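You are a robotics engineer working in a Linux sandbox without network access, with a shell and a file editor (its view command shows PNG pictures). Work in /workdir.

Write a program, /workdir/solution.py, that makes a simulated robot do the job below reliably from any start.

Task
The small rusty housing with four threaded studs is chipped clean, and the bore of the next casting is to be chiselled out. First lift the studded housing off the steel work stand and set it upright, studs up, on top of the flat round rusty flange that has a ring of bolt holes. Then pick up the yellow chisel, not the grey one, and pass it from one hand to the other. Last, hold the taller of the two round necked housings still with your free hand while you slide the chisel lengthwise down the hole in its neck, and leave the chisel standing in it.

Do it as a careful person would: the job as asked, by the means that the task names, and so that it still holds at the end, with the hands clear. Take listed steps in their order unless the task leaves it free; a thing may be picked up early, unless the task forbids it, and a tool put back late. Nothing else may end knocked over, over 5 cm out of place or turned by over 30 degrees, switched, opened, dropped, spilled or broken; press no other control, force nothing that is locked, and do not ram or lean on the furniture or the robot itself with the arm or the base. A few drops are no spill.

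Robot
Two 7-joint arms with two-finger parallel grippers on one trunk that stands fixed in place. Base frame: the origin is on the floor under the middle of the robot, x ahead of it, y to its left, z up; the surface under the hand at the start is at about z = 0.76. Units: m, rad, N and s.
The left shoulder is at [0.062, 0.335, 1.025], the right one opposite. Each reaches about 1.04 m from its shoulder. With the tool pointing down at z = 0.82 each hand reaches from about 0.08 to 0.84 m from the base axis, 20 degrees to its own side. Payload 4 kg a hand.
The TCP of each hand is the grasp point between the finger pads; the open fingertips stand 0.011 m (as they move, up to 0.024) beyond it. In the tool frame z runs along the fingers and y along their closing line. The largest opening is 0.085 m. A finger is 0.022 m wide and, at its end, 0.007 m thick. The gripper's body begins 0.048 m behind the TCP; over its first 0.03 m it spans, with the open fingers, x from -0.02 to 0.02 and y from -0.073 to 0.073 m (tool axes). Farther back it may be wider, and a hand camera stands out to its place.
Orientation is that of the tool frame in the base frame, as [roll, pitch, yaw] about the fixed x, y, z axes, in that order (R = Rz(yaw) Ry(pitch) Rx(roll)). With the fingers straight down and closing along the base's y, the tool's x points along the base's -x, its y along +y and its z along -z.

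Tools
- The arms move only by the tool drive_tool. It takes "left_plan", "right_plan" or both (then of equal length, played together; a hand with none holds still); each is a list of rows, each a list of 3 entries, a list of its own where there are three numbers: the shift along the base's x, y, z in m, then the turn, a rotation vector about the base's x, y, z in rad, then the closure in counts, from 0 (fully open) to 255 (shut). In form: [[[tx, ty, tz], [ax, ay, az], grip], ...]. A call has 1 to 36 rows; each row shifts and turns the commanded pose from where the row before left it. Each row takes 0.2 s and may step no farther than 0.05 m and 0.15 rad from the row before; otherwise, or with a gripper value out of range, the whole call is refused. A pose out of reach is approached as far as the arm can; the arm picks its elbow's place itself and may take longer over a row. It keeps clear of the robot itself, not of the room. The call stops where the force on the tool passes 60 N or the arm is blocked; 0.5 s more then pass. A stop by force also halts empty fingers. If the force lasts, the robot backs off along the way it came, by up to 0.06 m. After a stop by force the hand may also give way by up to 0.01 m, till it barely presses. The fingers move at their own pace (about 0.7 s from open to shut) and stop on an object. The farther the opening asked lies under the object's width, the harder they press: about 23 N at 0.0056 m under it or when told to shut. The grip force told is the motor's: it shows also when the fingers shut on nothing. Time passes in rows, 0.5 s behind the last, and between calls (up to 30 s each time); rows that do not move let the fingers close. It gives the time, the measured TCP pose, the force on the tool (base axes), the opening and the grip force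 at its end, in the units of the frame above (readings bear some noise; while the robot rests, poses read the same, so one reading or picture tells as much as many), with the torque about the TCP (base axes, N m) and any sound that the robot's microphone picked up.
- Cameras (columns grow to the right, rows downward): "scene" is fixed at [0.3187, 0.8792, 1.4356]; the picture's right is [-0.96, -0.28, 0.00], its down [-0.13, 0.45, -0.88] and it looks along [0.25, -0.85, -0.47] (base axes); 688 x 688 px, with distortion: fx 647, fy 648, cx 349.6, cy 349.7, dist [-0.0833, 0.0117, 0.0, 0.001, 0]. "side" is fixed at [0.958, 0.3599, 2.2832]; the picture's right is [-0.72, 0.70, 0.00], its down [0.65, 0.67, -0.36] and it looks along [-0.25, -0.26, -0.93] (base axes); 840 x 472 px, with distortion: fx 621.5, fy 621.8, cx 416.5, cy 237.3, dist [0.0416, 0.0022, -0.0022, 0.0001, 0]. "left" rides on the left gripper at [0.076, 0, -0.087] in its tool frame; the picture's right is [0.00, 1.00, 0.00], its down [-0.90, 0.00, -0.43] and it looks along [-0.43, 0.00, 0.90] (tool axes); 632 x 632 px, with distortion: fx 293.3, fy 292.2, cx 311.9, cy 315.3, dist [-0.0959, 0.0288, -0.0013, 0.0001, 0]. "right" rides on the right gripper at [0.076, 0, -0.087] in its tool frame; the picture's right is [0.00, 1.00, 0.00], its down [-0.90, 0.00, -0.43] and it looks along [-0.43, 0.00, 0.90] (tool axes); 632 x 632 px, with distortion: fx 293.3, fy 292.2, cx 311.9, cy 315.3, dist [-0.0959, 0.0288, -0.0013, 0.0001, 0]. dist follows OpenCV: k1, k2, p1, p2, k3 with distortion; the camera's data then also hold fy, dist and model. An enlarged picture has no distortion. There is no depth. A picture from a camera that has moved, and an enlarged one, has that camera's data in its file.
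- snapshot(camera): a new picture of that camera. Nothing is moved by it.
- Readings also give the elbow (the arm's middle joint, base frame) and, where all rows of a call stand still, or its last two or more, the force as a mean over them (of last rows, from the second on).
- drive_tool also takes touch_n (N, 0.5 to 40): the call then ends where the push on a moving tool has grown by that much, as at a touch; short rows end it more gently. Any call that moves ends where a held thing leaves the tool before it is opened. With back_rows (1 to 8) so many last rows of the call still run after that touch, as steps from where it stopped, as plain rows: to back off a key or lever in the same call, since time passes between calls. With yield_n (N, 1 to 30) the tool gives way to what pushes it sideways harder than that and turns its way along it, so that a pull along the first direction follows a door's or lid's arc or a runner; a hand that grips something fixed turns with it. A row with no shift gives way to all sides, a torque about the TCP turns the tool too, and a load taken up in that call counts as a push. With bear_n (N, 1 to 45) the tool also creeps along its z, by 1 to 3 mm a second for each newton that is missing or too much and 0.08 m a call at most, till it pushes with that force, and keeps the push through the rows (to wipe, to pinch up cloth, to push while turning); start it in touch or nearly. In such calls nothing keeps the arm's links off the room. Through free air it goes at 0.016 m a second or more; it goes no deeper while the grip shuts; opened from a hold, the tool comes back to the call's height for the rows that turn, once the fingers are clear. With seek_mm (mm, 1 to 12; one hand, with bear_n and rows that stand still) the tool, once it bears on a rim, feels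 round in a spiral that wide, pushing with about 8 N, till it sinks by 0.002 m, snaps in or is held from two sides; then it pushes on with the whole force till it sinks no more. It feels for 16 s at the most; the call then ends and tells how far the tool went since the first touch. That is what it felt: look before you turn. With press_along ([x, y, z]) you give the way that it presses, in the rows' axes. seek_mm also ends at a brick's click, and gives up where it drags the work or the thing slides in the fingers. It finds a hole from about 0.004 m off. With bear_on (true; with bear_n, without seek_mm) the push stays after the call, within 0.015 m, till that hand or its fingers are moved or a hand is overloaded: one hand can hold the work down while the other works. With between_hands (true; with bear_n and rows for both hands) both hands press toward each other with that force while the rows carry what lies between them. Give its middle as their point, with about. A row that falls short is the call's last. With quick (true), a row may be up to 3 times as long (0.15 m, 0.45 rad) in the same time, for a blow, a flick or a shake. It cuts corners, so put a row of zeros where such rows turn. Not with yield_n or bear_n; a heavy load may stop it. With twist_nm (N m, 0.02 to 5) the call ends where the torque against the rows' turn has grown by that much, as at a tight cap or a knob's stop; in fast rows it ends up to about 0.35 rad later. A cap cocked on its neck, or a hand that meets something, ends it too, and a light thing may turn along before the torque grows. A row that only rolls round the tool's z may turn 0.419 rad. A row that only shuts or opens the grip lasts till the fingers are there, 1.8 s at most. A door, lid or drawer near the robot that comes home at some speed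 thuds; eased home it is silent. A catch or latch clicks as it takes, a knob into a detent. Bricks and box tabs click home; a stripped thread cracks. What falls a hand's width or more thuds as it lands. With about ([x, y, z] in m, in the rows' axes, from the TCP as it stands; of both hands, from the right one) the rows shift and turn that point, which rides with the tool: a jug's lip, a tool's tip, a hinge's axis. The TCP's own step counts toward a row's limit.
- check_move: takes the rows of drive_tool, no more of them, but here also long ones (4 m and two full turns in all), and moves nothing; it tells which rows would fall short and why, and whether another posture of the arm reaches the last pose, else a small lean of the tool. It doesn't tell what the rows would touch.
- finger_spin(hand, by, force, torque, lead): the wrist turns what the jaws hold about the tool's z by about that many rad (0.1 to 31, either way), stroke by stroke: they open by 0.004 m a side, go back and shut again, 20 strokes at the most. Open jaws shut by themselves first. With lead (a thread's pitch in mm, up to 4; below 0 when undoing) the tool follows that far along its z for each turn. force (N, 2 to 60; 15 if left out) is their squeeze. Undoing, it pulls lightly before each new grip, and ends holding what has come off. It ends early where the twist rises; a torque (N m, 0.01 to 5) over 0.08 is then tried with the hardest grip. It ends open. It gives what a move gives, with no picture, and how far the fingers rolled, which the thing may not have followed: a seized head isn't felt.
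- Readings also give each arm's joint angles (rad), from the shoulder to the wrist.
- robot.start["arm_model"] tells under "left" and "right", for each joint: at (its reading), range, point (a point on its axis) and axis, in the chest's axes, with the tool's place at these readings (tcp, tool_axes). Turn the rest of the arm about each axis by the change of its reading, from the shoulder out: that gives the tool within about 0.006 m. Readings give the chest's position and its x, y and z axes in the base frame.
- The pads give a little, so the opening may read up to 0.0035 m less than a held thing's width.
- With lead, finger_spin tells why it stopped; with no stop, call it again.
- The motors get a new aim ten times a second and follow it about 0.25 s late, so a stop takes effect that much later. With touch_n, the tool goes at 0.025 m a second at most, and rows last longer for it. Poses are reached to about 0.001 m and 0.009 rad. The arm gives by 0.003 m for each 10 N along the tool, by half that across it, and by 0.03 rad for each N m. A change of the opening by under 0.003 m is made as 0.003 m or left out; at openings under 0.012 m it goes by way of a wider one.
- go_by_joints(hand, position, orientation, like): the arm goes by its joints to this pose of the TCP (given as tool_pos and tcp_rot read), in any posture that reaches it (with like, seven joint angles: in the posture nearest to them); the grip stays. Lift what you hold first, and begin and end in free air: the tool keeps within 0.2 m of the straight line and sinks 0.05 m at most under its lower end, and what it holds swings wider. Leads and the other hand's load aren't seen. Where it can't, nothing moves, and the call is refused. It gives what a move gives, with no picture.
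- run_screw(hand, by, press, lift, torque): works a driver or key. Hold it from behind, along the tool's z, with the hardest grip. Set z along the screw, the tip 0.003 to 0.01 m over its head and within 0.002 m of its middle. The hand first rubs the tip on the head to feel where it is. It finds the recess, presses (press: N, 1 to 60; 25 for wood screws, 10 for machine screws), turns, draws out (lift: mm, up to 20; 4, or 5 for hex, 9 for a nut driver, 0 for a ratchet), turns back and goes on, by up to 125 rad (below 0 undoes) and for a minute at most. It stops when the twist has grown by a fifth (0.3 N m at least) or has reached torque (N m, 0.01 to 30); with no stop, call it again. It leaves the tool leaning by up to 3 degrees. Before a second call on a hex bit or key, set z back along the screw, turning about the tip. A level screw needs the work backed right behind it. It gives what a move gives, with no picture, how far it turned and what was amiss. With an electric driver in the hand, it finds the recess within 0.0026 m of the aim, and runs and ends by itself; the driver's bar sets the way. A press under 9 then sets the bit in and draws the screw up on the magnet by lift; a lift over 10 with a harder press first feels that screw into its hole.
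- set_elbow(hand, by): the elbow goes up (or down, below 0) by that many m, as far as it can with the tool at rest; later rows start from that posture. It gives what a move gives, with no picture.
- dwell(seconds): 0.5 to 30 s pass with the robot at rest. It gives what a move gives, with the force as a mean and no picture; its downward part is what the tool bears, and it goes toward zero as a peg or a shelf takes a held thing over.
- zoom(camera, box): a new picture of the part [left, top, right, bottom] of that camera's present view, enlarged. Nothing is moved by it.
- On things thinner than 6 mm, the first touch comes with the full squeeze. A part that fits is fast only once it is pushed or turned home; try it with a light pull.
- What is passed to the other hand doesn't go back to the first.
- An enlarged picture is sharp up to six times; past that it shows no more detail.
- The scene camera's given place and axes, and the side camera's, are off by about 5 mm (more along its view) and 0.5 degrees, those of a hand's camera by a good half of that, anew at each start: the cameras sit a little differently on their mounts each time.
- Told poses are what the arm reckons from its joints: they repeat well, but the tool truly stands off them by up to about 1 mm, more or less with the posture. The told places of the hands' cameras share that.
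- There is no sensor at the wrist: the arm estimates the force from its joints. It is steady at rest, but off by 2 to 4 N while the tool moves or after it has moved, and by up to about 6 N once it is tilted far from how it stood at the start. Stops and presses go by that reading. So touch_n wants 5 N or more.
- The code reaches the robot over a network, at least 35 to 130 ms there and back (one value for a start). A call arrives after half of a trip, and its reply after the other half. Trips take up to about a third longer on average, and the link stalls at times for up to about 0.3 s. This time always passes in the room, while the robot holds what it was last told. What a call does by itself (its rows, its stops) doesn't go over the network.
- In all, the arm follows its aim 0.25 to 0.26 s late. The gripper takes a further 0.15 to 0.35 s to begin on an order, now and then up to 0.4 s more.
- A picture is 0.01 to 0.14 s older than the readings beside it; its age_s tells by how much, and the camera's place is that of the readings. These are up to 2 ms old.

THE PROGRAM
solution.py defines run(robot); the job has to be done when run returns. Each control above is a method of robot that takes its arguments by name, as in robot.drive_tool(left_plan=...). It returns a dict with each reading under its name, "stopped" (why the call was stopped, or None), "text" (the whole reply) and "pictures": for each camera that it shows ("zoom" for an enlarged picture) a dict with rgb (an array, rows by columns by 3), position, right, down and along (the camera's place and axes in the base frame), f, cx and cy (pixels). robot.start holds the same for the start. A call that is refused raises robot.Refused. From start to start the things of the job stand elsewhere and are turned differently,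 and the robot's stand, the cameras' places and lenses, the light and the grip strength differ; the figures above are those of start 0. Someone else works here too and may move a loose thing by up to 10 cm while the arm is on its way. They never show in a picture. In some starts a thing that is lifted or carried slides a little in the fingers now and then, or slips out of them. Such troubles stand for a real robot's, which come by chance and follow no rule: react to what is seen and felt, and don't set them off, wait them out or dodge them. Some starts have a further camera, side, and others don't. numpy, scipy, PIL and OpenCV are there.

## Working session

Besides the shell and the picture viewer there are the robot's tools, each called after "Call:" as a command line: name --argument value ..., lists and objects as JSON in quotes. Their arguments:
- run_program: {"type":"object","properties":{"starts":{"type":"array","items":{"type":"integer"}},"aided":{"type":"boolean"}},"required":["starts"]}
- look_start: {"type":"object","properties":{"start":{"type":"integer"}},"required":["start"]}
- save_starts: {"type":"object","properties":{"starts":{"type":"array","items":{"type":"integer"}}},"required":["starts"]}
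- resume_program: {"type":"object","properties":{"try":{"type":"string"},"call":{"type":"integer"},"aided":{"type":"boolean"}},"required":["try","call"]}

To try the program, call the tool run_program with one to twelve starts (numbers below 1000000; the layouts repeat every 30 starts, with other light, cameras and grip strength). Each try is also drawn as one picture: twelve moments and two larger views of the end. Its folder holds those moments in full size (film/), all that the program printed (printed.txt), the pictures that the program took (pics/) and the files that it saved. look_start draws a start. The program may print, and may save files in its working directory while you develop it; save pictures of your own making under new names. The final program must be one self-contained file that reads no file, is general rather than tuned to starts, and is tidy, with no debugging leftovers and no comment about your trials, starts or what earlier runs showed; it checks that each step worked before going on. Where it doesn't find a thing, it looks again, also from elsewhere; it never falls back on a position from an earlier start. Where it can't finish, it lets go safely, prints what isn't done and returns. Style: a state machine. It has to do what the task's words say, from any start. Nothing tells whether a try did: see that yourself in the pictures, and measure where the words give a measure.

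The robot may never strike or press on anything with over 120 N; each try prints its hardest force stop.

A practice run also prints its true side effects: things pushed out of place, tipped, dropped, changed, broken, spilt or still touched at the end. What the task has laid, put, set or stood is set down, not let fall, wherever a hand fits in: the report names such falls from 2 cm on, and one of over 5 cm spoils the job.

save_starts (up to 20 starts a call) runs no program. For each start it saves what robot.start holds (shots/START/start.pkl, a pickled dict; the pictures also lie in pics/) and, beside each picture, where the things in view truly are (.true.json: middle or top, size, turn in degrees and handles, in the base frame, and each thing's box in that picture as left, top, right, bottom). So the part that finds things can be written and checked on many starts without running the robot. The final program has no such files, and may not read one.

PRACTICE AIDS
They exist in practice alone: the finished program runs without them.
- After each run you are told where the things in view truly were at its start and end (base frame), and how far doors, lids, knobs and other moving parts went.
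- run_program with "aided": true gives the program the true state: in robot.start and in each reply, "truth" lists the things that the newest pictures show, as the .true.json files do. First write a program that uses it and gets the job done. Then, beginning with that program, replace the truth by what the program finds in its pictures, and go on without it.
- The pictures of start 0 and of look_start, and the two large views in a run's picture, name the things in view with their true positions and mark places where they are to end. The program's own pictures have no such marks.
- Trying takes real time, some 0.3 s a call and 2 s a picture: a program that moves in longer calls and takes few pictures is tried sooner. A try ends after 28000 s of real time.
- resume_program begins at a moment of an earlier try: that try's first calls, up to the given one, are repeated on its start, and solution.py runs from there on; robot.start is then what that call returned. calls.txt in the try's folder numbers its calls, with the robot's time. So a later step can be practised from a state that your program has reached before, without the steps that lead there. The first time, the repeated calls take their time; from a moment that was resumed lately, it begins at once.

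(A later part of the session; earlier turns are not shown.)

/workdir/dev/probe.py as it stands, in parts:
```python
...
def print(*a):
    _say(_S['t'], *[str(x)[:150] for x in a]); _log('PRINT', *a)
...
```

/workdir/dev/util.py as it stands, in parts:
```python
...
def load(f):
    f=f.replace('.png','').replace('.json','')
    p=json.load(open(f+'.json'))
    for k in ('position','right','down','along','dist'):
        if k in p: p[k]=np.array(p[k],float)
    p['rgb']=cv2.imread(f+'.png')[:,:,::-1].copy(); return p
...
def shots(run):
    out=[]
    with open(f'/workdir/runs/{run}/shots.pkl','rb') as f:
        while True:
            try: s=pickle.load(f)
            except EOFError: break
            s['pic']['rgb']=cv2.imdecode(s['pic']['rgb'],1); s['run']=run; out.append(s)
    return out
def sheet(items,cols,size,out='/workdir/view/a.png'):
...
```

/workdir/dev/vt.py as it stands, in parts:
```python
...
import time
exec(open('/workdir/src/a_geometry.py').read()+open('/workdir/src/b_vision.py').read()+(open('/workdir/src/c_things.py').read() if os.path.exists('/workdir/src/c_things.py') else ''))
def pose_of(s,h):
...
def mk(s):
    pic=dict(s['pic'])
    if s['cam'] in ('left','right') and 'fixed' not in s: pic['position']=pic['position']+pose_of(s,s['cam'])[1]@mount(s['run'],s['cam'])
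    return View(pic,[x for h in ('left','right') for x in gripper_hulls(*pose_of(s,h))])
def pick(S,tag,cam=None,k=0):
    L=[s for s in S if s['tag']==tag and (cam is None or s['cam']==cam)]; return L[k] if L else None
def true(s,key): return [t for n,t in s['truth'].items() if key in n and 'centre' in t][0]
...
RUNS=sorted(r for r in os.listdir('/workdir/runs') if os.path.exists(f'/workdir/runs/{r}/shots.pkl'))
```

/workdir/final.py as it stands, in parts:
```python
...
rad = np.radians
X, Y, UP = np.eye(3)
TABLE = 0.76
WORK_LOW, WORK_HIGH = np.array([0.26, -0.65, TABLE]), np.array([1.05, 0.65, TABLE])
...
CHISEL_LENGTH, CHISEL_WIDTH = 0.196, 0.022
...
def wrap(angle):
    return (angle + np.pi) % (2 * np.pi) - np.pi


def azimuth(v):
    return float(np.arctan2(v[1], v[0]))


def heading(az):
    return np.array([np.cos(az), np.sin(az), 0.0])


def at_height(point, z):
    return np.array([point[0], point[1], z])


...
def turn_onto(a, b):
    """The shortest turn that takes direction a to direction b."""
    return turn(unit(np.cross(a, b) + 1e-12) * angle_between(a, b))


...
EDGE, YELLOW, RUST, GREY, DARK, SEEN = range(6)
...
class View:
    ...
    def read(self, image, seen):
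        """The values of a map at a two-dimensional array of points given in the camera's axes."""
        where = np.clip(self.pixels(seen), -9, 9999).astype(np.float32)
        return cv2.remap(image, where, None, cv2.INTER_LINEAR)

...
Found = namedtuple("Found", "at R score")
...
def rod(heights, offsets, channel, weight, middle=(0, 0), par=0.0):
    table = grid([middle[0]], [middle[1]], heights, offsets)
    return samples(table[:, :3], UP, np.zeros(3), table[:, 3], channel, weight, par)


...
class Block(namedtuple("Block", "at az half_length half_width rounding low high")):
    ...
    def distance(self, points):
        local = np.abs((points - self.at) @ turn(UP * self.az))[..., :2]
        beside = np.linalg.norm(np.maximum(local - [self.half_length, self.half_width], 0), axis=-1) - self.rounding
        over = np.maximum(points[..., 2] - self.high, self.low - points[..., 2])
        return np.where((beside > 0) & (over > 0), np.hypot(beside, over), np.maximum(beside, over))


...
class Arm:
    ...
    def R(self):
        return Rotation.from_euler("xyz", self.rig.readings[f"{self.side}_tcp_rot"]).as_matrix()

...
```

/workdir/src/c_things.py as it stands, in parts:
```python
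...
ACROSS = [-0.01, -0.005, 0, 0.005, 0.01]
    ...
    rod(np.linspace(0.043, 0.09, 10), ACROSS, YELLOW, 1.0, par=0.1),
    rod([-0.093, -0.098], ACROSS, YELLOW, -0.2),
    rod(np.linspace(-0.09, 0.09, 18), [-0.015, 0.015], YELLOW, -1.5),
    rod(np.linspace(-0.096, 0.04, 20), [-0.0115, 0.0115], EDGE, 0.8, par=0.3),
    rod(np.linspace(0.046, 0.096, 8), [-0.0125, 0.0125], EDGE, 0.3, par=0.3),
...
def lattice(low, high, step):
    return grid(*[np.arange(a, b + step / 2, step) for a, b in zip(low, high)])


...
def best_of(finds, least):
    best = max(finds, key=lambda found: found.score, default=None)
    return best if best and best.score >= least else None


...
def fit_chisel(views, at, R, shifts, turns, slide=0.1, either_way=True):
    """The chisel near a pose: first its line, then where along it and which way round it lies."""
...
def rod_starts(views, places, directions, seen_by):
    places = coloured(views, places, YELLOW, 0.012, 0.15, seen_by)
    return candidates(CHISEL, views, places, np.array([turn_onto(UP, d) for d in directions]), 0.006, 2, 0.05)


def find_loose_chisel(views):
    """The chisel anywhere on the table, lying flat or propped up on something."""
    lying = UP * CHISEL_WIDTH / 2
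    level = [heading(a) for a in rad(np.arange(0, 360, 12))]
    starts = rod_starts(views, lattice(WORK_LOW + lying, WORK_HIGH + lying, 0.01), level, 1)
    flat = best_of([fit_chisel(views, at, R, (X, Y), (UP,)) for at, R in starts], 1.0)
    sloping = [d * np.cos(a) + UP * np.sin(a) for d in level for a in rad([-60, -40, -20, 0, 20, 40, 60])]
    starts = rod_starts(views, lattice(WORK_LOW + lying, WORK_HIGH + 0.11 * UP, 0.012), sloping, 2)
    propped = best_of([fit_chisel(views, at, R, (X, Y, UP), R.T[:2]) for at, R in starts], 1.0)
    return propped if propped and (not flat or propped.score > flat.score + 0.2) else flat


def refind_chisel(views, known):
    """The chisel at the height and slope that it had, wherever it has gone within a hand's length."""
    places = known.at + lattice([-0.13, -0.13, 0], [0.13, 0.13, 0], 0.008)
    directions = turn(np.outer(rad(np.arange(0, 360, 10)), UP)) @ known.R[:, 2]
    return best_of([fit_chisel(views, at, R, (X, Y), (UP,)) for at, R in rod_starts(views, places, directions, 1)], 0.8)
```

```bash
cd /workdir && cat runs/008_start0/log.txt | cut -c1-260
```

```text
   mount_error -> [ 0.006  0.001 -0.001] | true  (0.2s)
   mount_error -> [0.001 0.004 0.002] | true  (0.1s)
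== survey
#1 9.0 go_by left [0.619, 0.206, 1.215] F[1.1, -0.9, -1.1] w0.0853 q[0.3, 0.1, 0.1, 1.4, 0.1, 0.9, -0.1] e[0.12, 0.32, 1.44]  
#2 9.0 snapshot left
#3 12.4 go_by left [0.469, 0.407, 1.185] F[1.8, -1.9, -1.1] w0.0853 q[-0.5, -0.2, 0.0, 1.9, -0.6, 0.8, 0.7] e[-0.03, 0.29, 1.43]  
#4 12.4 snapshot left
#5 20.6 go_by right [0.671, -0.161, 1.215] F[-1.2, 1.5, -1.3] w0.0853 q[0.3, 0.3, 0.0, 1.1, -0.1, 1.1, 0.1] e[0.19, -0.3, 1.42]  
#6 20.6 snapshot right
#7 23.4 go_by right [0.43, -0.318, 1.185] F[1.1, 1.4, 1.4] w0.0853 q[-0.0, -0.3, 0.0, 1.8, -0.1, 1.0, 0.1] e[-0.07, -0.33, 1.43]  
#8 23.4 snapshot right
   find_mouths -> [0.743 0.363 0.881] z[0. 0. 1.] s2.76 | true [0.744, 0.363, 0.819] y-65.0 t0 (1.2s)
   find_flange -> [ 0.692 -0.41   0.79 ] z[0. 0. 1.] s1.19 | true [0.693, -0.411, 0.775] y-82.0 t0 (0.8s)
   find_housing -> [0.877 0.055 1.036] z[0.39 0.1  0.91] s2.33 | true [0.873, 0.053, 1.022] y-87.0 t25 (5.7s)
   find_stand -> [0.874 0.093 0.955] z[0. 0. 1.] s1.09 | true [0.87, 0.092, 0.892] y-75.0 t0 (1.0s)
   find_loose_chisel -> [ 0.448 -0.267  0.771] z[-0.16 -0.5  -0.85] s2.52 | true [0.443, -0.293, 0.771] y-104.0 t0 (6.8s)
== survey
#9 41.2 go_by left [0.56, 0.237, 1.244] F[0.7, 0.5, -1.9] w0.0853 q[0.1, -0.1, -0.1, 1.6, -0.0, 0.8, 0.0] e[0.03, 0.34, 1.44]  
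#10 41.2 snapshot left
#11 45.3 go_by left [0.408, 0.441, 1.218] F[2.0, -0.9, -1.7] w0.0853 q[-0.9, -0.3, 0.0, 1.9, -0.8, 1.2, 1.1] e[-0.02, 0.23, 1.42]  
#12 45.3 snapshot left
#13 47.9 go_by right [0.613, -0.128, 1.244] F[-0.9, -1.6, -1.1] w0.0853 q[0.4, 0.2, -0.0, 1.3, 0.2, 1.0, -0.2] e[0.13, -0.3, 1.44]  
#14 47.9 snapshot right
#15 50.6 go_by right [0.371, -0.286, 1.214] F[1.6, -0.9, 0.3] w0.0853 q[0.4, -0.5, -0.0, 1.9, 0.3, 1.0, -0.4] e[-0.12, -0.41, 1.4]  
#16 50.6 snapshot right
   find_mouths -> [0.742 0.363 0.881] z[0. 0. 1.] s2.74 ; [0.609 0.411 0.821] z[0. 0. 1.] s2.04 | true [0.744, 0.363, 0.819] y-65.0 t0 (1.2s)
   find_flange -> [ 0.689 -0.407  0.79 ] z[0. 0. 1.] s1.47 | true [0.693, -0.411, 0.775] y-82.0 t0 (0.8s)
   find_housing -> [0.876 0.056 1.037] z[0.38 0.09 0.92] s2.45 | true [0.873, 0.053, 1.022] y-87.0 t25 (5.9s)
   find_stand -> [0.874 0.093 0.955] z[0. 0. 1.] s1.22 | true [0.87, 0.092, 0.892] y-75.0 t0 (0.9s)
   find_loose_chisel -> [ 0.442 -0.291  0.759] z[-0.2  -0.95 -0.22] s2.61 | true [0.443, -0.293, 0.771] y-104.0 t0 (10.4s)
== grip_housing
#17 70.0 drive[1] right [0.372, -0.286, 1.214] F[1.8, -0.8, 0.2] w0.0853 q[0.4, -0.5, -0.0, 1.9, 0.3, 1.0, -0.4] e[-0.12, -0.41, 1.4]  
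#18 73.8 go_by right [0.81, -0.029, 1.166] F[0.0, 2.9, 1.2] w0.0853 q[0.2, 0.7, -0.0, 0.9, -0.6, 0.8, 0.5] e[0.33, -0.28, 1.35]  
#19 73.8 zoom right
#20 78.2 go_by right [0.768, 0.058, 1.166] F[-0.9, -1.6, -0.2] w0.0853 q[0.7, 0.7, 0.0, 0.9, 0.6, 0.8, -0.4] e[0.27, -0.16, 1.35]  
#21 78.2 zoom right
   find_housing -> [0.877 0.055 1.037] z[0.39 0.1  0.92] s2.32 | true [0.873, 0.053, 1.022] y-87.0 t25 (0.8s)
#22 83.5 go_by right [0.739, 0.018, 1.138] F[-0.3, 0.9, -0.3] w0.0853 q[1.3, 0.7, 1.2, 1.5, 1.5, -0.4, -0.5] e[0.16, -0.06, 1.33]  
#23 85.3 drive[1] right [0.739, 0.018, 1.138] F[-1.7, 1.1, -1.5] w0.026 q[1.2, 0.7, 1.2, 1.5, 1.5, -0.4, -0.5] e[0.16, -0.06, 1.33]  
#24 86.9 drive[5] right [0.789, 0.033, 1.072] F[-2.5, 0.1, 0.3] w0.026 q[1.1, 0.9, 1.2, 1.4, 1.2, -0.4, -0.4] e[0.21, -0.03, 1.27]  
#25 86.9 snapshot right
#26 90.2 drive[12] touch right [0.837, 0.048, 1.049] F[-1.7, 0.9, 0.0] w0.026 q[1.0, 1.0, 1.1, 1.3, 1.3, -0.4, -0.6] e[0.26, -0.03, 1.24]  
#27 91.4 drive[1] right [0.837, 0.048, 1.051] F[1.7, 2.3, 2.8] w0.0088 q[1.0, 1.0, 1.1, 1.2, 1.4, -0.4, -0.6] e[0.26, -0.03, 1.24]  
== lift_housing
#28 94.0 drive[6] right [0.818, 0.042, 1.091] F[-1.2, -0.3, -10.6] w0.0088 q[1.1, 0.9, 1.1, 1.3, 1.5, -0.4, -0.7] e[0.24, -0.04, 1.27]  
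#29 95.4 drive[4] right [0.764, 0.016, 1.106] F[0.8, 1.2, -8.2] w0.0088 q[1.2, 0.8, 1.2, 1.5, 1.3, -0.4, -0.4] e[0.19, -0.05, 1.31]  
#30 98.3 drive[7] right [0.58, -0.04, 1.106] F[-3.0, -0.5, -9.6] w0.0088 q[1.7, 0.6, 1.1, 1.9, 1.2, 0.5, -0.4] e[0.04, -0.09, 1.37]  
== set_housing
#31 101.4 drive[12] right [0.562, -0.363, 1.0] F[-3.3, -2.3, -7.3] w0.0088 q[1.1, 0.6, 1.0, 2.4, 2.4, 0.6, -1.7] e[0.17, -0.11, 1.37]  
#32 101.4 snapshot right
   find_flange -> [ 0.692 -0.409  0.79 ] z[0. 0. 1.] s1.44 | true [0.693, -0.411, 0.775] y-82.0 t0 (0.2s)
#33 104.4 drive[6] right [0.656, -0.383, 0.889] F[-4.9, -1.6, -11.5] w0.0088 q[0.8, 1.3, 0.7, 2.1, 2.2, 1.1, -2.1] e[0.34, -0.03, 1.13]  
#34 105.8 drive[4] right [0.655, -0.381, 0.854] F[-3.0, -2.3, -9.2] w0.0088 q[0.8, 1.4, 0.7, 2.1, 2.2, 1.1, -2.1] e[0.34, -0.03, 1.09]  
#35 108.7 drive[14] touch right [0.655, -0.382, 0.838] F[-3.2, -1.5, -3.3] w0.0088 q[0.8, 1.4, 0.7, 2.1, 2.1, 1.1, -2.2] e[0.35, -0.03, 1.07]  stopped in row 11 (right hand): the force on the tool changed by as much as
#36 111.5 drive[1] right [0.655, -0.382, 0.837] F[-3.0, -2.6, -1.1] w0.0265 q[0.8, 1.4, 0.7, 2.1, 2.2, 1.1, -2.2] e[0.35, -0.03, 1.08]  
#37 112.7 drive[3] right [0.615, -0.36, 0.837] F[-0.1, -3.5, -1.0] w0.0265 q[0.9, 1.4, 0.6, 2.2, 2.1, 1.1, -2.2] e[0.32, -0.0, 1.08]  
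#38 114.7 drive[5] right [0.598, -0.349, 0.997] F[-1.3, -2.6, -2.7] w0.0265 q[1.1, 0.6, 1.1, 2.2, 2.2, 0.3, -1.4] e[0.16, -0.12, 1.37]  
== check_housing
#39 116.3 drive[1] right [0.598, -0.349, 0.997] F[-1.4, -2.5, -2.7] w0.0853 q[1.1, 0.6, 1.1, 2.2, 2.2, 0.3, -1.4] e[0.17, -0.12, 1.37]  
#40 118.4 drive[3] right [0.598, -0.35, 1.099] F[-2.9, -3.0, 0.5] w0.0853 q[1.4, 0.7, 1.7, 2.1, 2.2, -0.3, -1.3] e[0.11, -0.05, 1.33]  
#41 128.8 go_by right [0.548, -0.429, 1.089] F[-3.4, -0.6, -1.5] w0.0853 q[0.0, -0.0, 0.4, 2.1, -0.9, 0.4, 1.0] e[0.06, -0.34, 1.45]  
#42 128.8 zoom right
#43 136.5 go_by right [0.581, -0.319, 1.092] F[0.2, -3.0, -1.2] w0.0853 q[0.4, 0.1, 0.1, 1.9, 0.9, 0.7, -1.0] e[0.11, -0.31, 1.44]  
#44 136.5 zoom right
   find_housing -> [ 0.689 -0.407  0.845] z[-0.    0.01  1.  ] s2.22 | true [0.691, -0.408, 0.827] y-135.0 t0 (1.1s)
== find_chisel
#45 138.6 drive[1] right [0.581, -0.319, 1.092] F[0.1, -3.0, -1.2] w0.0853 q[0.4, 0.1, 0.1, 1.9, 0.9, 0.7, -1.0] e[0.11, -0.31, 1.44]  
#46 145.6 go_by right [0.342, -0.379, 1.127] F[-1.3, -2.6, -1.2] w0.0853 q[-0.9, -0.4, 0.0, 2.1, -0.7, 1.3, 1.1] e[-0.04, -0.22, 1.42]  
#47 145.6 snapshot right
#48 153.1 go_by right [0.327, -0.226, 1.127] F[-2.2, -2.2, -3.1] w0.0853 q[1.1, -0.4, 0.0, 2.1, 0.7, 1.3, -1.1] e[-0.0, -0.46, 1.42]  
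#49 153.1 snapshot right
   find_loose_chisel -> [ 0.454 -0.268  0.727] z[ 0.26  0.68 -0.69] s2.27 | true [0.443, -0.293, 0.771] y-104.0 t0 (5.1s)
== grip_chisel
PRINT grip_chisel: go_by_joints was refused: it found no way there; nothing moved
== recover
== find_chisel
#51 159.1 drive[1] right [0.327, -0.226, 1.127] F[-2.1, -2.2, -3.1] w0.0853 q[1.1, -0.4, 0.0, 2.1, 0.7, 1.3, -1.1] e[-0.0, -0.46, 1.42]  
#52 168.6 go_by right [0.199, -0.306, 1.155] F[-1.5, -0.6, -3.0] w0.0853 q[-1.5, -0.6, 0.2, 2.1, -0.5, 2.0, 1.9] e[0.04, -0.09, 1.37]  
#53 168.6 snapshot right
#54 180.1 go_by right [0.14, -0.16, 1.159] F[-1.7, -1.3, -0.3] w0.0853 q[2.1, -0.2, -0.1, 2.0, 0.6, 1.9, -1.8] e[0.11, -0.4, 1.44]  
#55 180.1 snapshot right
   find_loose_chisel -> [ 0.455 -0.276  0.752] z[ 0.5   0.42 -0.76] s1.83 | true [0.443, -0.293, 0.771] y-104.0 t0 (5.5s)
== grip_chisel
PRINT grip_chisel: go_by_joints was refused: it found no way there; nothing moved
== recover
== find_chisel
#57 186.6 drive[1] right [0.14, -0.16, 1.159] F[-1.6, -1.4, -0.4] w0.0853 q[2.1, -0.2, -0.1, 2.0, 0.6, 1.9, -1.8] e[0.11, -0.4, 1.44]  
#58 198.8 go_by right [0.187, -0.328, 1.099] F[0.2, 2.2, 1.2] w0.0853 q[-1.1, -0.1, 0.0, 2.1, -0.4, 1.8, 2.2] e[0.03, -0.3, 1.44]  
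#59 198.8 snapshot right
PRINT find_chisel: go_by_joints was refused: it found no way there; nothing moved
== recover
== find_chisel
#61 199.9 drive[1] right [0.187, -0.328, 1.099] F[0.2, 2.1, 1.2] w0.0853 q[-1.1, -0.1, 0.0, 2.1, -0.4, 1.8, 2.2] e[0.03, -0.3, 1.44]  
#62 203.9 go_by right [0.081, -0.407, 1.127] F[0.3, -2.2, -0.4] w0.0853 q[-2.3, -0.2, 0.1, 2.0, -0.3, 2.0, 2.4] e[0.12, -0.26, 1.43]  
#63 203.9 snapshot right
PRINT find_chisel: go_by_joints was refused: it found no way there; nothing moved
== recover
== find_chisel
#65 205.1 drive[1] right [0.081, -0.407, 1.127] F[0.4, -2.2, -0.4] w0.0853 q[-2.3, -0.2, 0.1, 2.0, -0.3, 2.0, 2.4] e[0.12, -0.26, 1.43]  
#66 215.5 go_by right [-0.08, -0.29, 1.159] F[-1.0, -3.0, -1.1] w0.0853 q[1.5, 0.3, -1.3, 1.7, -0.2, 2.0, 2.1] e[0.08, -0.21, 1.43]  
#67 215.5 snapshot right
#68 228.6 go_by right [0.072, -0.25, 1.154] F[-2.1, -3.6, 0.0] w0.0853 q[-0.2, -0.5, -1.2, 1.8, 0.1, 2.0, -2.1] e[-0.13, -0.31, 1.4]  
#69 228.6 snapshot right
   find_loose_chisel -> None | true [0.443, -0.293, 0.771] y-104.0 t0 (4.3s)
#70 240.3 go_by right [0.429, -0.318, 1.185] F[-1.6, -1.2, 0.6] w0.0853 q[-0.0, -0.3, 0.0, 1.8, -0.1, 1.0, 0.1] e[-0.07, -0.33, 1.43]  
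#71 244.1 go_by left [0.56, 0.238, 1.245] F[1.6, 0.6, -1.7] w0.0853 q[0.2, -0.1, -0.0, 1.6, -0.0, 0.8, 0.0] e[0.03, 0.34, 1.44]  
#72 244.1 snapshot left
#73 248.2 go_by left [0.409, 0.442, 1.218] F[2.1, -1.5, -2.6] w0.0853 q[-0.9, -0.3, 0.0, 1.9, -0.8, 1.2, 1.1] e[-0.02, 0.23, 1.42]  
#74 248.2 snapshot left
#75 250.8 go_by right [0.613, -0.128, 1.245] F[0.9, 0.3, -0.6] w0.0853 q[0.4, 0.2, -0.0, 1.3, 0.2, 1.0, -0.2] e[0.13, -0.3, 1.44]  
#76 250.8 snapshot right
#77 253.5 go_by right [0.371, -0.286, 1.214] F[-1.2, -1.0, 0.7] w0.0853 q[0.4, -0.5, -0.0, 1.9, 0.3, 1.0, -0.4] e[-0.12, -0.41, 1.4]  
#78 253.5 snapshot right
   find_loose_chisel -> [ 0.442 -0.291  0.762] z[-0.2  -0.96 -0.21] s2.52 | true [0.443, -0.293, 0.771] y-104.0 t0 (17.2s)
== find_chisel
#79 270.9 drive[1] right [0.372, -0.285, 1.215] F[-1.1, -1.1, 0.7] w0.0853 q[0.4, -0.5, -0.0, 1.9, 0.3, 1.0, -0.4] e[-0.12, -0.41, 1.4]  
#80 276.3 go_by right [0.367, -0.416, 1.101] F[-2.6, 1.4, -0.2] w0.0853 q[-0.9, -0.1, 0.0, 2.0, -0.7, 1.3, 1.2] e[0.02, -0.29, 1.44]  
#81 276.3 snapshot right
#82 282.6 go_by right [0.352, -0.265, 1.096] F[-2.2, -2.4, -1.8] w0.0853 q[0.5, -0.4, -0.0, 2.2, 0.4, 0.9, -0.6] e[-0.08, -0.42, 1.41]  
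#83 282.6 snapshot right
   find_loose_chisel -> [ 0.454 -0.265  0.74 ] z[ 0.28  0.73 -0.62] s2.21 | true [0.443, -0.293, 0.771] y-104.0 t0 (4.8s)
== grip_chisel
#84 299.6 go_by right [0.488, -0.174, 1.099] F[-1.9, -5.0, 2.0] w0.0853 q[-2.3, -0.8, -2.4, 0.8, -3.1, -2.1, 1.1] e[0.26, -0.1, 1.31]  
#85 301.5 drive[1] right [0.488, -0.174, 1.099] F[-1.1, -4.2, 1.0] w0.0445 q[-2.3, -0.8, -2.4, 0.8, -3.1, -2.1, 1.1] e[0.26, -0.1, 1.31]  
#86 303.5 drive[7] right [0.488, -0.178, 0.857] F[-0.4, -4.3, 1.7] w0.0445 q[-2.4, -1.0, -2.7, 1.2, -3.1, -1.5, 0.8] e[0.3, -0.07, 1.26]  
#87 303.5 snapshot right
   refind_chisel -> [ 0.438 -0.306  0.74 ] z[-0.21 -0.76 -0.62] s3.07 | true [0.443, -0.293, 0.771] y-104.0 t0 (0.5s)
== grip_chisel
#88 306.6 drive[7] right [0.487, -0.178, 1.101] F[0.6, -5.9, -0.2] w0.0445 q[-2.3, -0.8, -2.4, 0.8, -3.0, -2.1, 1.1] e[0.26, -0.1, 1.32]  
#89 318.3 go_by right [0.412, -0.402, 1.1] F[2.0, 2.4, 1.6] w0.0445 q[-0.7, 0.2, -0.0, 1.6, -0.6, 1.6, 2.1] e[0.13, -0.4, 1.43]  
#90 319.1 drive[1] right [0.412, -0.402, 1.1] F[2.0, 2.4, 1.7] w0.0445 q[-0.7, 0.2, -0.0, 1.6, -0.6, 1.6, 2.1] e[0.13, -0.4, 1.43]  
#91 321.1 drive[7] right [0.413, -0.396, 0.858] F[-1.4, -0.2, 0.3] w0.0445 q[-0.7, 0.6, -0.1, 2.0, -0.7, 1.0, 2.5] e[0.23, -0.49, 1.37]  
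#92 321.1 snapshot right
   refind_chisel -> [ 0.449 -0.266  0.74 ] z[ 0.2   0.76 -0.62] s2.33 | true [0.443, -0.293, 0.771] y-104.0 t0 (0.5s)
== grip_chisel
#93 324.1 drive[7] right [0.413, -0.396, 1.101] F[-0.1, 0.7, 0.6] w0.0445 q[-0.7, 0.2, -0.0, 1.6, -0.6, 1.6, 2.1] e[0.13, -0.39, 1.44]  
#94 337.7 go_by right [0.475, -0.171, 1.1] F[0.8, -5.0, 2.4] w0.0445 q[0.6, 0.7, 0.0, 0.9, 0.4, 2.0, -2.3] e[0.27, -0.17, 1.35]  
#95 338.5 drive[1] right [0.475, -0.171, 1.1] F[0.8, -4.9, 2.5] w0.0445 q[0.6, 0.7, 0.0, 0.9, 0.4, 2.0, -2.3] e[0.27, -0.17, 1.35]  
#96 340.5 drive[7] right [0.473, -0.176, 0.858] F[-1.0, -3.6, 0.8] w0.0445 q[0.6, 0.9, -0.0, 1.3, 0.4, 1.5, -2.6] e[0.32, -0.14, 1.29]  
#97 340.5 snapshot right
   refind_chisel -> [ 0.44  -0.307  0.74 ] z[-0.17 -0.77 -0.62] s3.06 | true [0.443, -0.293, 0.771] y-104.0 t0 (0.5s)
== grip_chisel
#98 343.4 drive[7] right [0.473, -0.176, 1.101] F[-0.4, -3.6, -0.6] w0.0445 q[0.6, 0.7, 0.0, 1.0, 0.4, 2.0, -2.4] e[0.27, -0.18, 1.36]  
#99 357.1 go_by right [0.418, -0.404, 1.1] F[1.3, 2.8, 2.1] w0.0445 q[-0.7, 0.3, -0.0, 1.6, -0.6, 1.6, 2.1] e[0.14, -0.41, 1.43]  
#100 357.9 drive[1] right [0.418, -0.404, 1.1] F[1.4, 2.8, 2.1] w0.0445 q[-0.7, 0.3, -0.0, 1.6, -0.6, 1.6, 2.1] e[0.14, -0.41, 1.43]  
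#101 359.9 drive[7] right [0.42, -0.397, 0.858] F[-0.1, 3.1, 0.7] w0.0445 q[-0.7, 0.6, -0.0, 2.0, -0.7, 1.0, 2.5] e[0.24, -0.49, 1.37]  
#102 359.9 snapshot right
   refind_chisel -> [ 0.449 -0.265  0.74 ] z[ 0.18  0.76 -0.62] s2.51 | true [0.443, -0.293, 0.771] y-104.0 t0 (0.5s)
PRINT Giving up: grip_chisel does not succeed.
== give_up
#103 361.8 drive[1] right [0.42, -0.397, 0.858] F[-0.2, 3.2, -0.3] w0.0693 q[-0.7, 0.6, -0.0, 2.0, -0.7, 1.0, 2.5] e[0.24, -0.49, 1.37]  
#104 363.0 drive[3] right [0.414, -0.428, 0.898] F[1.1, 1.8, 0.2] w0.0693 q[-0.8, 0.6, -0.0, 1.9, -0.6, 1.1, 2.5] e[0.22, -0.49, 1.38]  
#105 364.2 drive[6] right [0.412, -0.427, 0.96] F[1.6, 2.2, 0.1] w0.0693 q[-0.8, 0.4, -0.0, 1.8, -0.6, 1.3, 2.4] e[0.19, -0.46, 1.4]  stopped in row 4 (right hand): the arm was blocked; the commanded pose is n
PRINT the right arm stopped in row 4 (right hand): the arm was blocked; the commanded pose is now the measured one
PRINT Not done: pass the yellow chisel from hand to hand.
PRINT Not done: stand the chisel in the tall housing's bore.
```

View /workdir/runs/008_start0/film.png

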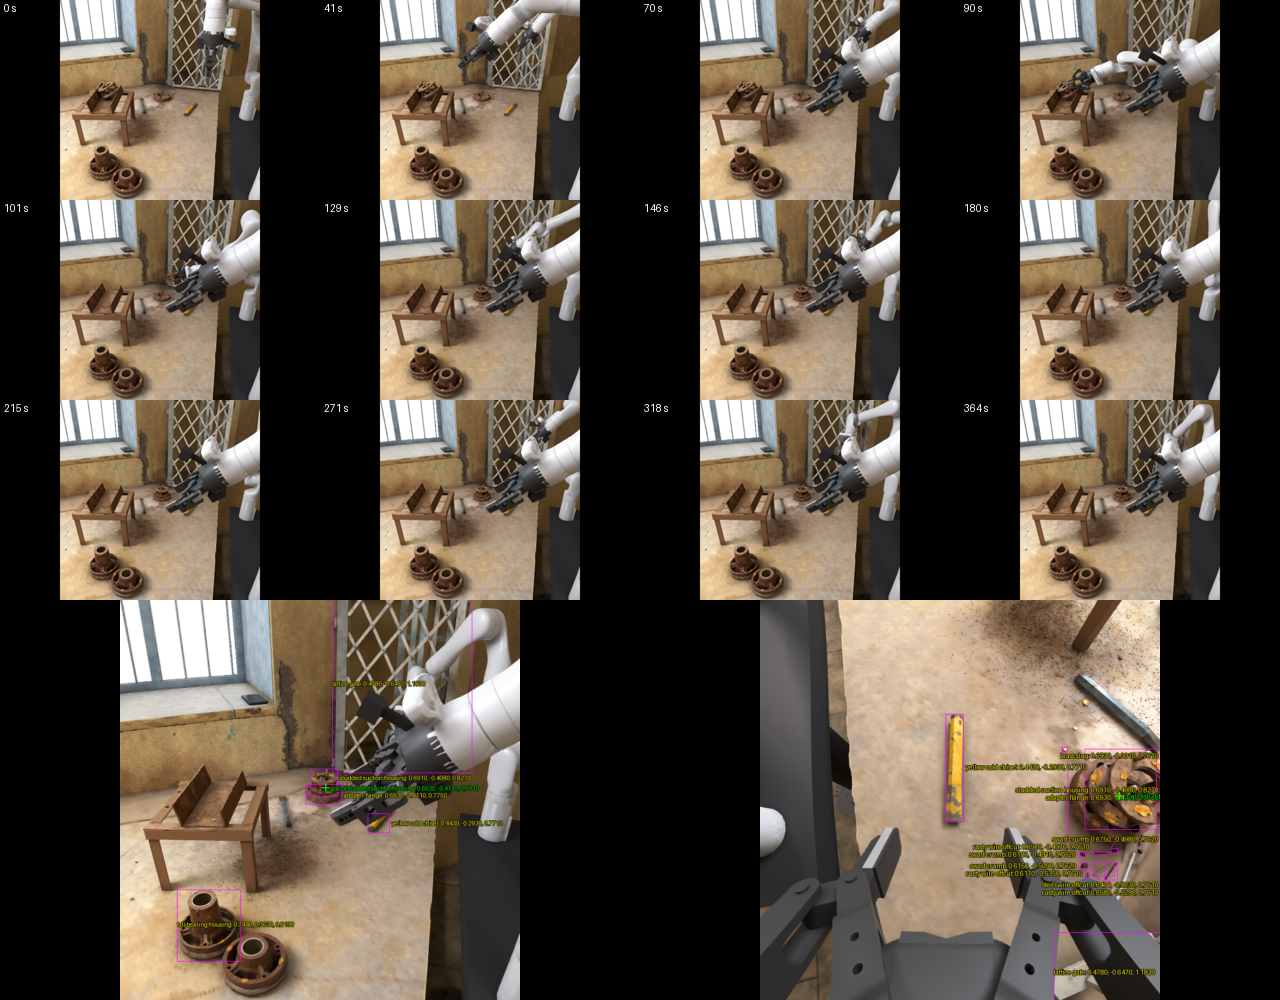

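```bash
cd /workdir && cat dev/util.py; cat > /tmp/v.py <<'E'
exec(open('/workdir/dev/vt.py').read())
S=shots(sys.argv[1]); sel=[int(a) for a in sys.argv[2:]]
sheet([(f"{s['tag']} {s['cam']} #{s['call']}",mk(s).rgb) for s in S if s['call'] in sel],3,520)
E
python3 /tmp/v.py 008_start0 2 4 6 8 47 49; python3 - <<'E'
import json,glob
for i in (0,1,2,3,7,9):
    t=json.load(open(glob.glob(f'/workdir/shots/{i}/pics/*scene.true.json')[0]))
    for o in (t if isinstance(t,list) else t.get('things',[])):
        if 'gate' in o['name']: print(i,o)
E
```

```text
import sys; sys.path.insert(0,'/workdir/dev')
from lib import *
import glob, os
def load(f):
    f=f.replace('.png','').replace('.json','')
    p=json.load(open(f+'.json'))
    for k in ('position','right','down','along','dist'):
        if k in p: p[k]=np.array(p[k],float)
    p['rgb']=cv2.imread(f+'.png')[:,:,::-1].copy(); return p
def tri(obs):
    A=np.zeros((3,3)); b=np.zeros(3)
    for pic,uv in obs:
        r=rays(pic,uv)[0]; M=np.eye(3)-np.outer(r,r); A+=M; b+=M@pic['position']
    X=np.linalg.solve(A,b)
    return X,[np.linalg.norm(project(p,X)[0]-uv).round(1) for p,uv in obs]
def onplane(pic,uv,P,n):
    r=rays(pic,uv); t=((np.asarray(P)-pic['position'])@n)/(r@n); return pic['position']+r*t[:,None]
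def topview(pic,z,x0,x1,y0,y1,res):
    xs=np.arange(x1,x0,-res); ys=np.arange(y1,y0,-res); X,Y=np.meshgrid(xs,ys,indexing='ij')
    uv=project(pic,np.stack([X,Y,np.full_like(X,z)],-1).reshape(-1,3)).astype(np.float32).reshape(len(xs),len(ys),2)
    return cv2.remap(pic['rgb'],uv[...,0],uv[...,1],cv2.INTER_LINEAR)
def shots(run):
    out=[]
    with open(f'/workdir/runs/{run}/shots.pkl','rb') as f:
        while True:
            try: s=pickle.load(f)
            except EOFError: break
            s['pic']['rgb']=cv2.imdecode(s['pic']['rgb'],1); s['run']=run; out.append(s)
    return out
def sheet(items,cols,size,out='/workdir/view/a.png'):
    ims=[]
    for label,rgb in items:
        if rgb.ndim==2: rgb=np.dstack([rgb]*3)
        k=size/max(rgb.shape[:2]); im=cv2.resize(np.ascontiguousarray(rgb[:,:,::-1]),None,fx=k,fy=k,interpolation=cv2.INTER_AREA if k<1 else cv2.INTER_LINEAR)
        c=np.zeros((size,size,3),np.uint8); c[:im.shape[0],:im.shape[1]]=im[:size,:size]
        cv2.putText(c,str(label),(4,14),0,0.45,(0,0,0),3); cv2.putText(c,str(label),(4,14),0,0.45,(255,255,0),1); ims.append(c)
    while len(ims)%cols: ims.append(np.zeros_like(ims[0]))
    cv2.imwrite(out,np.vstack([np.hstack(ims[i:i+cols]) for i in range(0,len(ims),cols)]))
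```

View /workdir/view/a.png

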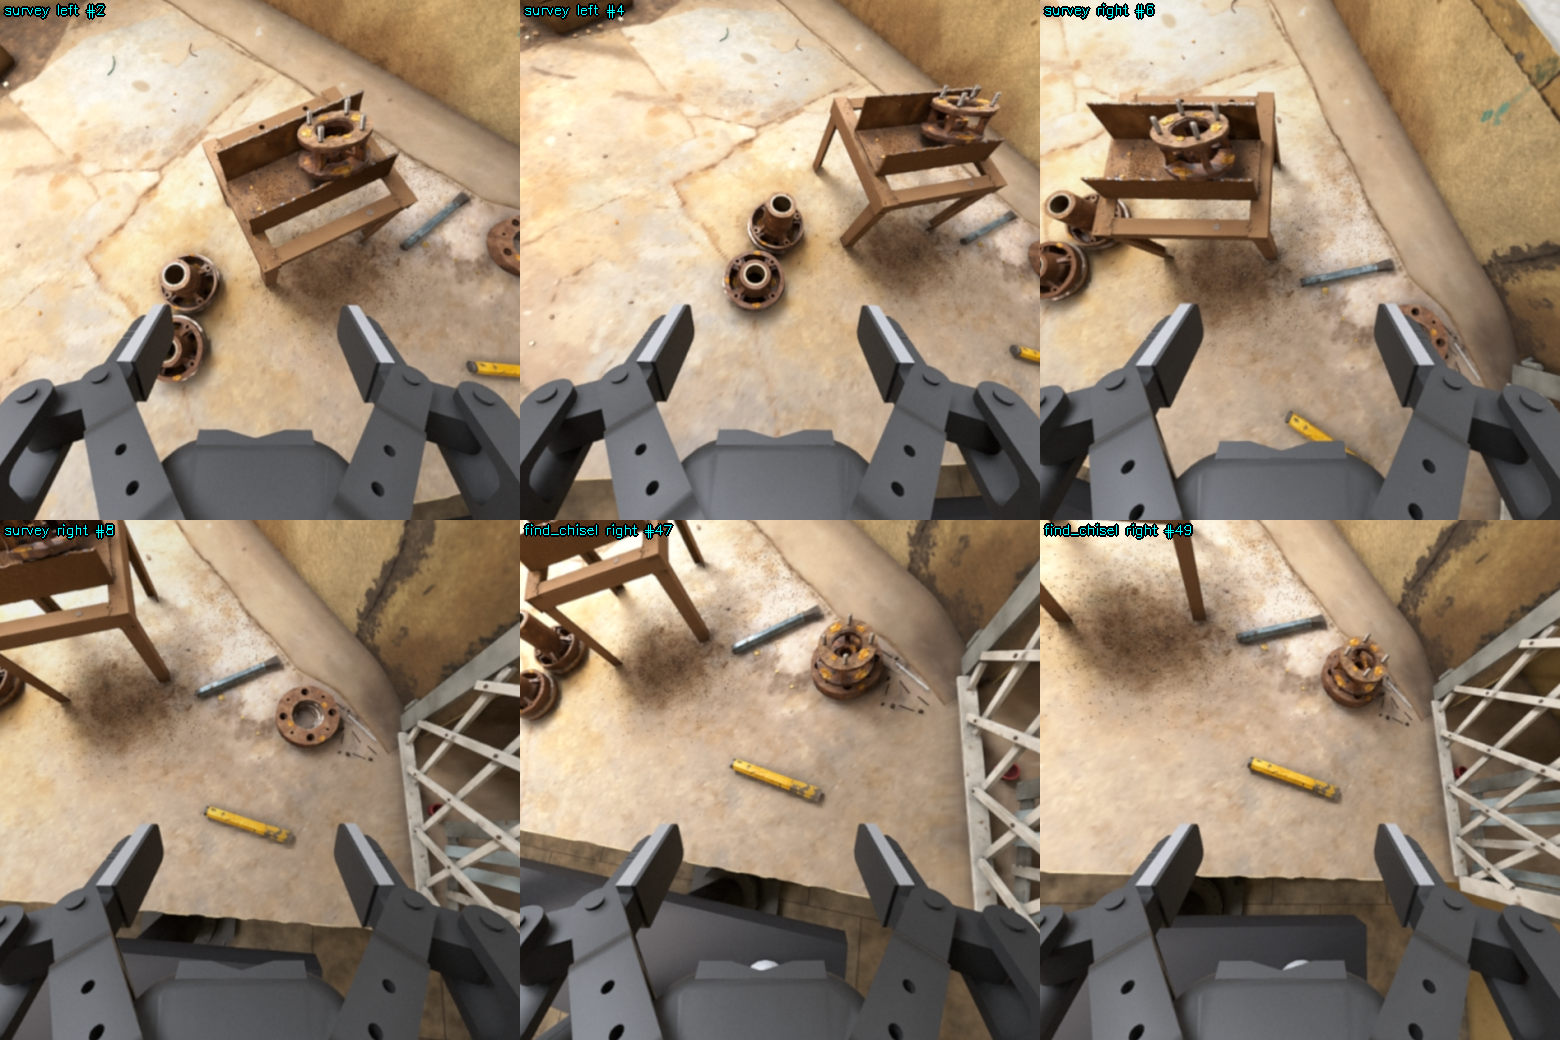

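```bash
cd /workdir && python3 - <<'E'
import json,glob
seen=set()
for i in range(40):
  for f in glob.glob(f'/workdir/shots/{i}/pics/*.true.json'):
    t=json.load(open(f))
    for o in (t if isinstance(t,list) else t.get('things',[])):
        if 'lattice' in o['name']:
            k=str({a:b for a,b in o.items() if a not in('box',)})
            if k not in seen: seen.add(k); print(i,k[:400])
E
cat > /tmp/c.py <<'E'
exec(open('/workdir/dev/vt.py').read())
S=shots('008_start0')
for s in S:
    for n,t in s['truth'].items():
        if 'gate' in n: print(t)
    break
print([t for n,t in S[-1]['truth'].items() if 'lattice' in n])
E
python3 /tmp/c.py
```

```text
22 {'name': 'lattice gate', 'centre': [0.477, -0.636, 1.183], 'handles': [[0.255, -0.647, 1.16]], 'moves': 'turns', 'axis': [0.0, 0.0, 1.0], 'pivot': [0.708, -0.62, 0.76], 'now': 0.0, 'shut_open': [32.0, -35.0]}
[{'name': 'lattice gate', 'centre': [0.477, -0.639, 1.183], 'handles': [[0.255, -0.652, 1.16]], 'moves': 'turns', 'axis': [0.0, 0.0, 1.0], 'pivot': [0.708, -0.62, 0.76], 'now': 0.6, 'shut_open': [32.0, -35.0]}]
```

```bash
cd /workdir && cat > /tmp/c.py <<'E'
exec(open('/workdir/dev/vt.py').read())
for r in RUNS:
    S=shots(r); print(r,[ (s['tag'],s['cam'][0]) for s in S if s['tag'] in('lost',) or s['tag'].startswith('chisel')])
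S=shots('006_start15'); L=[s for s in S if s['tag']=='lost']
print(true(L[-1],'yellow') if L else None)
E
python3 /tmp/c.py
```

```text
005_start0 [('chisel', 'r'), ('chisel_pre', 'r'), ('chisel_up', 'r')]
006_start1 [('chisel', 'r'), ('chisel_pre', 'r'), ('chisel_up', 'r')]
006_start15 [('chisel', 'r'), ('chisel_pre', 'r'), ('chisel_up', 'r')]
006_start18 [('chisel', 'r'), ('chisel_pre', 'r'), ('chisel_up', 'r')]
006_start2 [('chisel', 'r'), ('chisel_pre', 'r'), ('chisel_up', 'r')]
006_start20 [('chisel', 'r'), ('chisel_pre', 'r'), ('chisel_up', 'r')]
006_start3 [('chisel', 'r'), ('chisel_pre', 'r'), ('chisel_up', 'r')]
006_start7 [('chisel', 'r'), ('chisel_pre', 'r'), ('chisel_up', 'r')]
006_start9 [('chisel', 'r'), ('chisel_pre', 'r'), ('chisel_up', 'r')]
007_start10 [('chisel', 'r'), ('chisel_pre', 'r'), ('chisel_near', 'r'), ('chisel_at', 'r'), ('lost', 's'), ('lost', 'r'), ('lost', 'r')]
007_start11 [('chisel', 'r'), ('chisel_pre', 'r'), ('chisel_near', 'r'), ('chisel_at', 'r'), ('chisel_up', 'r')]
007_start12 [('chisel', 'r'), ('chisel_pre', 'r'), ('chisel_near', 'r'), ('chisel_at', 'r'), ('chisel_up', 'r')]
007_start13 [('chisel', 'r'), ('chisel_pre', 'r'), ('chisel_near', 'r'), ('chisel_at', 'r'), ('lost', 's'), ('lost', 'r'), ('lost', 'r')]
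007_start14 [('chisel', 'r'), ('chisel_pre', 'r'), ('chisel_near', 'r'), ('chisel', 'r'), ('chisel_pre', 'r'), ('chisel_near', 'r'), ('chisel_at', 'r'), ('chisel_up', 'r')]
007_start16 [('chisel', 'r'), ('chisel_pre', 'r'), ('chisel_near', 'r'), ('chisel_at', 'r'), ('chisel_up', 'r')]
007_start4 [('chisel', 'r'), ('chisel_pre', 'r'), ('chisel_near', 'r'), ('chisel_at', 'r'), ('chisel_up', 'r')]
007_start5 [('chisel', 'r'), ('chisel_pre', 'r'), ('chisel_near', 'r'), ('chisel_at', 'r'), ('chisel_up', 'r')]
007_start6 [('chisel', 'r'), ('chisel_pre', 'r'), ('chisel_near', 'r'), ('chisel', 'r'), ('chisel_pre', 'r'), ('chisel_near', 'r'), ('chisel_at', 'r'), ('chisel_up', 'r')]
007_start8 [('chisel', 'r'), ('chisel_pre', 'r'), ('chisel_near', 'r'), ('chisel_at', 'r'), ('chisel_up', 'r')]
008_start0 []
None
```

```bash
cd /workdir && python3 - <<'E'
s=open('src/c_things.py').read()
s=s.replace("""    rod([-0.093, -0.098], ACROSS, YELLOW, -0.2),
""","""    rod([-0.093, -0.098], ACROSS, YELLOW, -0.2),
    rod([-0.14, -0.125, -0.11, 0.11, 0.125, 0.14], ACROSS, YELLOW, -3.0),
""")
a=s.index("def find_loose_chisel"); b=s.index("def refind_chisel")
s=s[:a]+'''def chisel_points(chisel):
    return chisel.at + np.outer(np.linspace(-0.5, 0.5, 15) * CHISEL_LENGTH, chisel.R[:, 2])


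def find_loose_chisel(views, blocks):
    """The chisel anywhere on the table: lying flat or, next to one of the blocks, propped up on it."""
    def gap(chisel):
        return min(block.distance(chisel_points(chisel)).min() for block in blocks) - CHISEL_WIDTH / 2

    lying = UP * CHISEL_WIDTH / 2
    level = [heading(a) for a in rad(np.arange(0, 360, 12))]
    starts = rod_starts(views, lattice(WORK_LOW + lying, WORK_HIGH + lying, 0.01), level, 1)
    flat = best_of([fit_chisel(views, at, R, (X, Y), (UP,)) for at, R in starts], 1.0)
    if flat and gap(flat) > 0.03:
        return flat
    places = lattice(WORK_LOW + lying, WORK_HIGH + 0.11 * UP, 0.012)
    places = places[np.min([block.distance(places) for block in blocks], axis=0) < 0.1]
    sloping = [d * np.cos(a) + UP * np.sin(a) for d in level for a in rad([-60, -40, -20, 0, 20, 40, 60])]
    fits = [fit_chisel(views, at, R, (X, Y, UP), R.T[:2]) for at, R in rod_starts(views, places, sloping, 2)]
    propped = best_of([fit for fit in fits if gap(fit) < 0.015 and chisel_points(fit)[:, 2].min() > TABLE - 0.003], 1.0)
    return propped if propped and (not flat or propped.score > flat.score + 0.2) else flat


'''+s[b:]
open('src/c_things.py','w').write(s)
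E
cat > /tmp/c.py <<'E'
exec(open('/workdir/dev/vt.py').read())
np.set_printoptions(precision=3,suppress=True)
S=shots('008_start0')
for sel in ([2,4,6,8],[10,12,14,16],[47,49],[53,55],[81,83]):
    V=[mk(s) for s in S if s['call'] in sel]
    lying = UP * CHISEL_WIDTH / 2
    level = [heading(a) for a in rad(np.arange(0, 360, 12))]
    starts = rod_starts(V, lattice(WORK_LOW + lying, WORK_HIGH + lying, 0.01), level, 1)
    f = best_of([fit_chisel(V, at, R, (X, Y), (UP,)) for at, R in starts], 1.0)
    g=fit_chisel(V,f.at,f.R,(X,Y,UP),f.R.T[:2])
    print(sel,f.at,f.R[:,2],round(f.score,2),'|',g.at,g.R[:,2],round(g.score,2))
for r in RUNS[:-1]:
    S=shots(r); out=[]
    for tag in ('chisel','chisel_pre','chisel_near','chisel_at'):
        s=pick(S,tag,None,-1)
        if not s: continue
        t=true(s,'yellow'); c=np.array(t['centre']); ax=heading(rad(t['yaw']))
        f=refind_chisel([mk(s)],Found(at_height(c+[.02,.02,0],.771),turn_onto(UP,X),1))
        out.append(f"{tag} {((f.at-c)@ax*1000):.0f} {((f.at-c)@np.cross(UP,ax)*1000):.0f} {np.degrees(wrap(azimuth(f.R[:,2])-azimuth(ax))):.0f}° s{f.score:.2f}" if f else f'{tag} None')
    print(r,' | '.join(out))
E
python3 /tmp/c.py
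```

```text
[2, 4, 6, 8] [ 0.44  -0.295  0.771] [-0.241 -0.97  -0.   ] 1.55 | [ 0.442 -0.284  0.742] [-0.224 -0.872 -0.435] 2.15
[10, 12, 14, 16] [ 0.441 -0.286  0.771] [0.25  0.968 0.   ] 1.99 | [ 0.442 -0.291  0.759] [-0.204 -0.955 -0.213] 2.62
[47, 49] [ 0.443 -0.289  0.771] [-0.244 -0.97  -0.   ] 1.86 | [ 0.445 -0.286  0.766] [-0.285 -0.915  0.287] 1.94
[53, 55] [ 0.443 -0.29   0.771] [-0.247 -0.969  0.   ] 1.46 | [ 0.452 -0.282  0.755] [-0.307 -0.938  0.162] 1.55
[81, 83] [ 0.443 -0.29   0.771] [-0.246 -0.969 -0.   ] 1.86 | [ 0.444 -0.285  0.767] [-0.267 -0.935  0.233] 1.98
005_start0 chisel -2 -1 -0° s2.13 | chisel_pre -1 -0 -0° s2.54
006_start1 chisel -1 -1 0° s2.58 | chisel_pre -1 -1 0° s2.50
006_start15 chisel -5 1 -0° s2.35 | chisel_pre -2 -1 -0° s2.58
006_start18 chisel -2 -1 0° s2.41 | chisel_pre -1 -1 0° s2.57
006_start2 chisel -5 0 -1° s2.45 | chisel_pre -3 0 -1° s2.68
006_start20 chisel 1 3 0° s2.14 | chisel_pre -2 1 0° s2.40
006_start3 chisel -0 -1 0° s2.34 | chisel_pre -1 -1 0° s2.39
006_start7 chisel -2 1 -0° s2.27 | chisel_pre -1 0 -0° s2.57
006_start9 chisel -3 -2 0° s2.55 | chisel_pre -3 -0 -0° s2.64
007_start10 chisel -5 -1 0° s2.04 | chisel_pre -2 -0 0° s2.22 | chisel_near -2 -0 0° s2.11 | chisel_at -2 -0 0° s1.88
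007_start11 chisel -2 -0 -0° s2.32 | chisel_pre -2 -1 -0° s2.46 | chisel_near -1 -1 -0° s2.56 | chisel_at -2 -1 -0° s2.49
007_start12 chisel -2 1 -1° s2.45 | chisel_pre -0 1 -1° s2.56 | chisel_near -1 0 -1° s2.57 | chisel_at -1 -0 -1° s2.44
007_start13 chisel -0 -0 -1° s1.86 | chisel_pre -1 -0 -0° s2.10 | chisel_near -1 -0 -0° s2.31 | chisel_at -1 -0 -0° s2.41
007_start14 chisel -3 1 -0° s2.48 | chisel_pre -2 0 -0° s2.72 | chisel_near -2 0 -0° s2.88 | chisel_at -2 0 -0° s2.87
007_start16 chisel -0 -0 0° s2.23 | chisel_pre -2 -0 0° s2.47 | chisel_near -2 0 0° s2.67 | chisel_at -2 -0 0° s2.58
007_start4 chisel -3 1 -0° s2.30 | chisel_pre -2 1 -0° s2.54 | chisel_near -2 1 -0° s2.66 | chisel_at -2 1 -0° s2.67
007_start5 chisel -3 0 -0° s2.60 | chisel_pre -1 -1 -0° s2.64 | chisel_near -2 -1 -0° s2.81 | chisel_at -1 -1 -0° s2.78
007_start6 chisel -4 -2 -0° s2.35 | chisel_pre -1 -2 -0° s2.54 | chisel_near -1 -1 -0° s2.60 | chisel_at -1 -1 -0° s2.56
007_start8 chisel -2 1 1° s2.60 | chisel_pre -1 -1 1° s2.44 | chisel_near -2 -1 1° s2.39 | chisel_at -2 -0 1° s2.35
```

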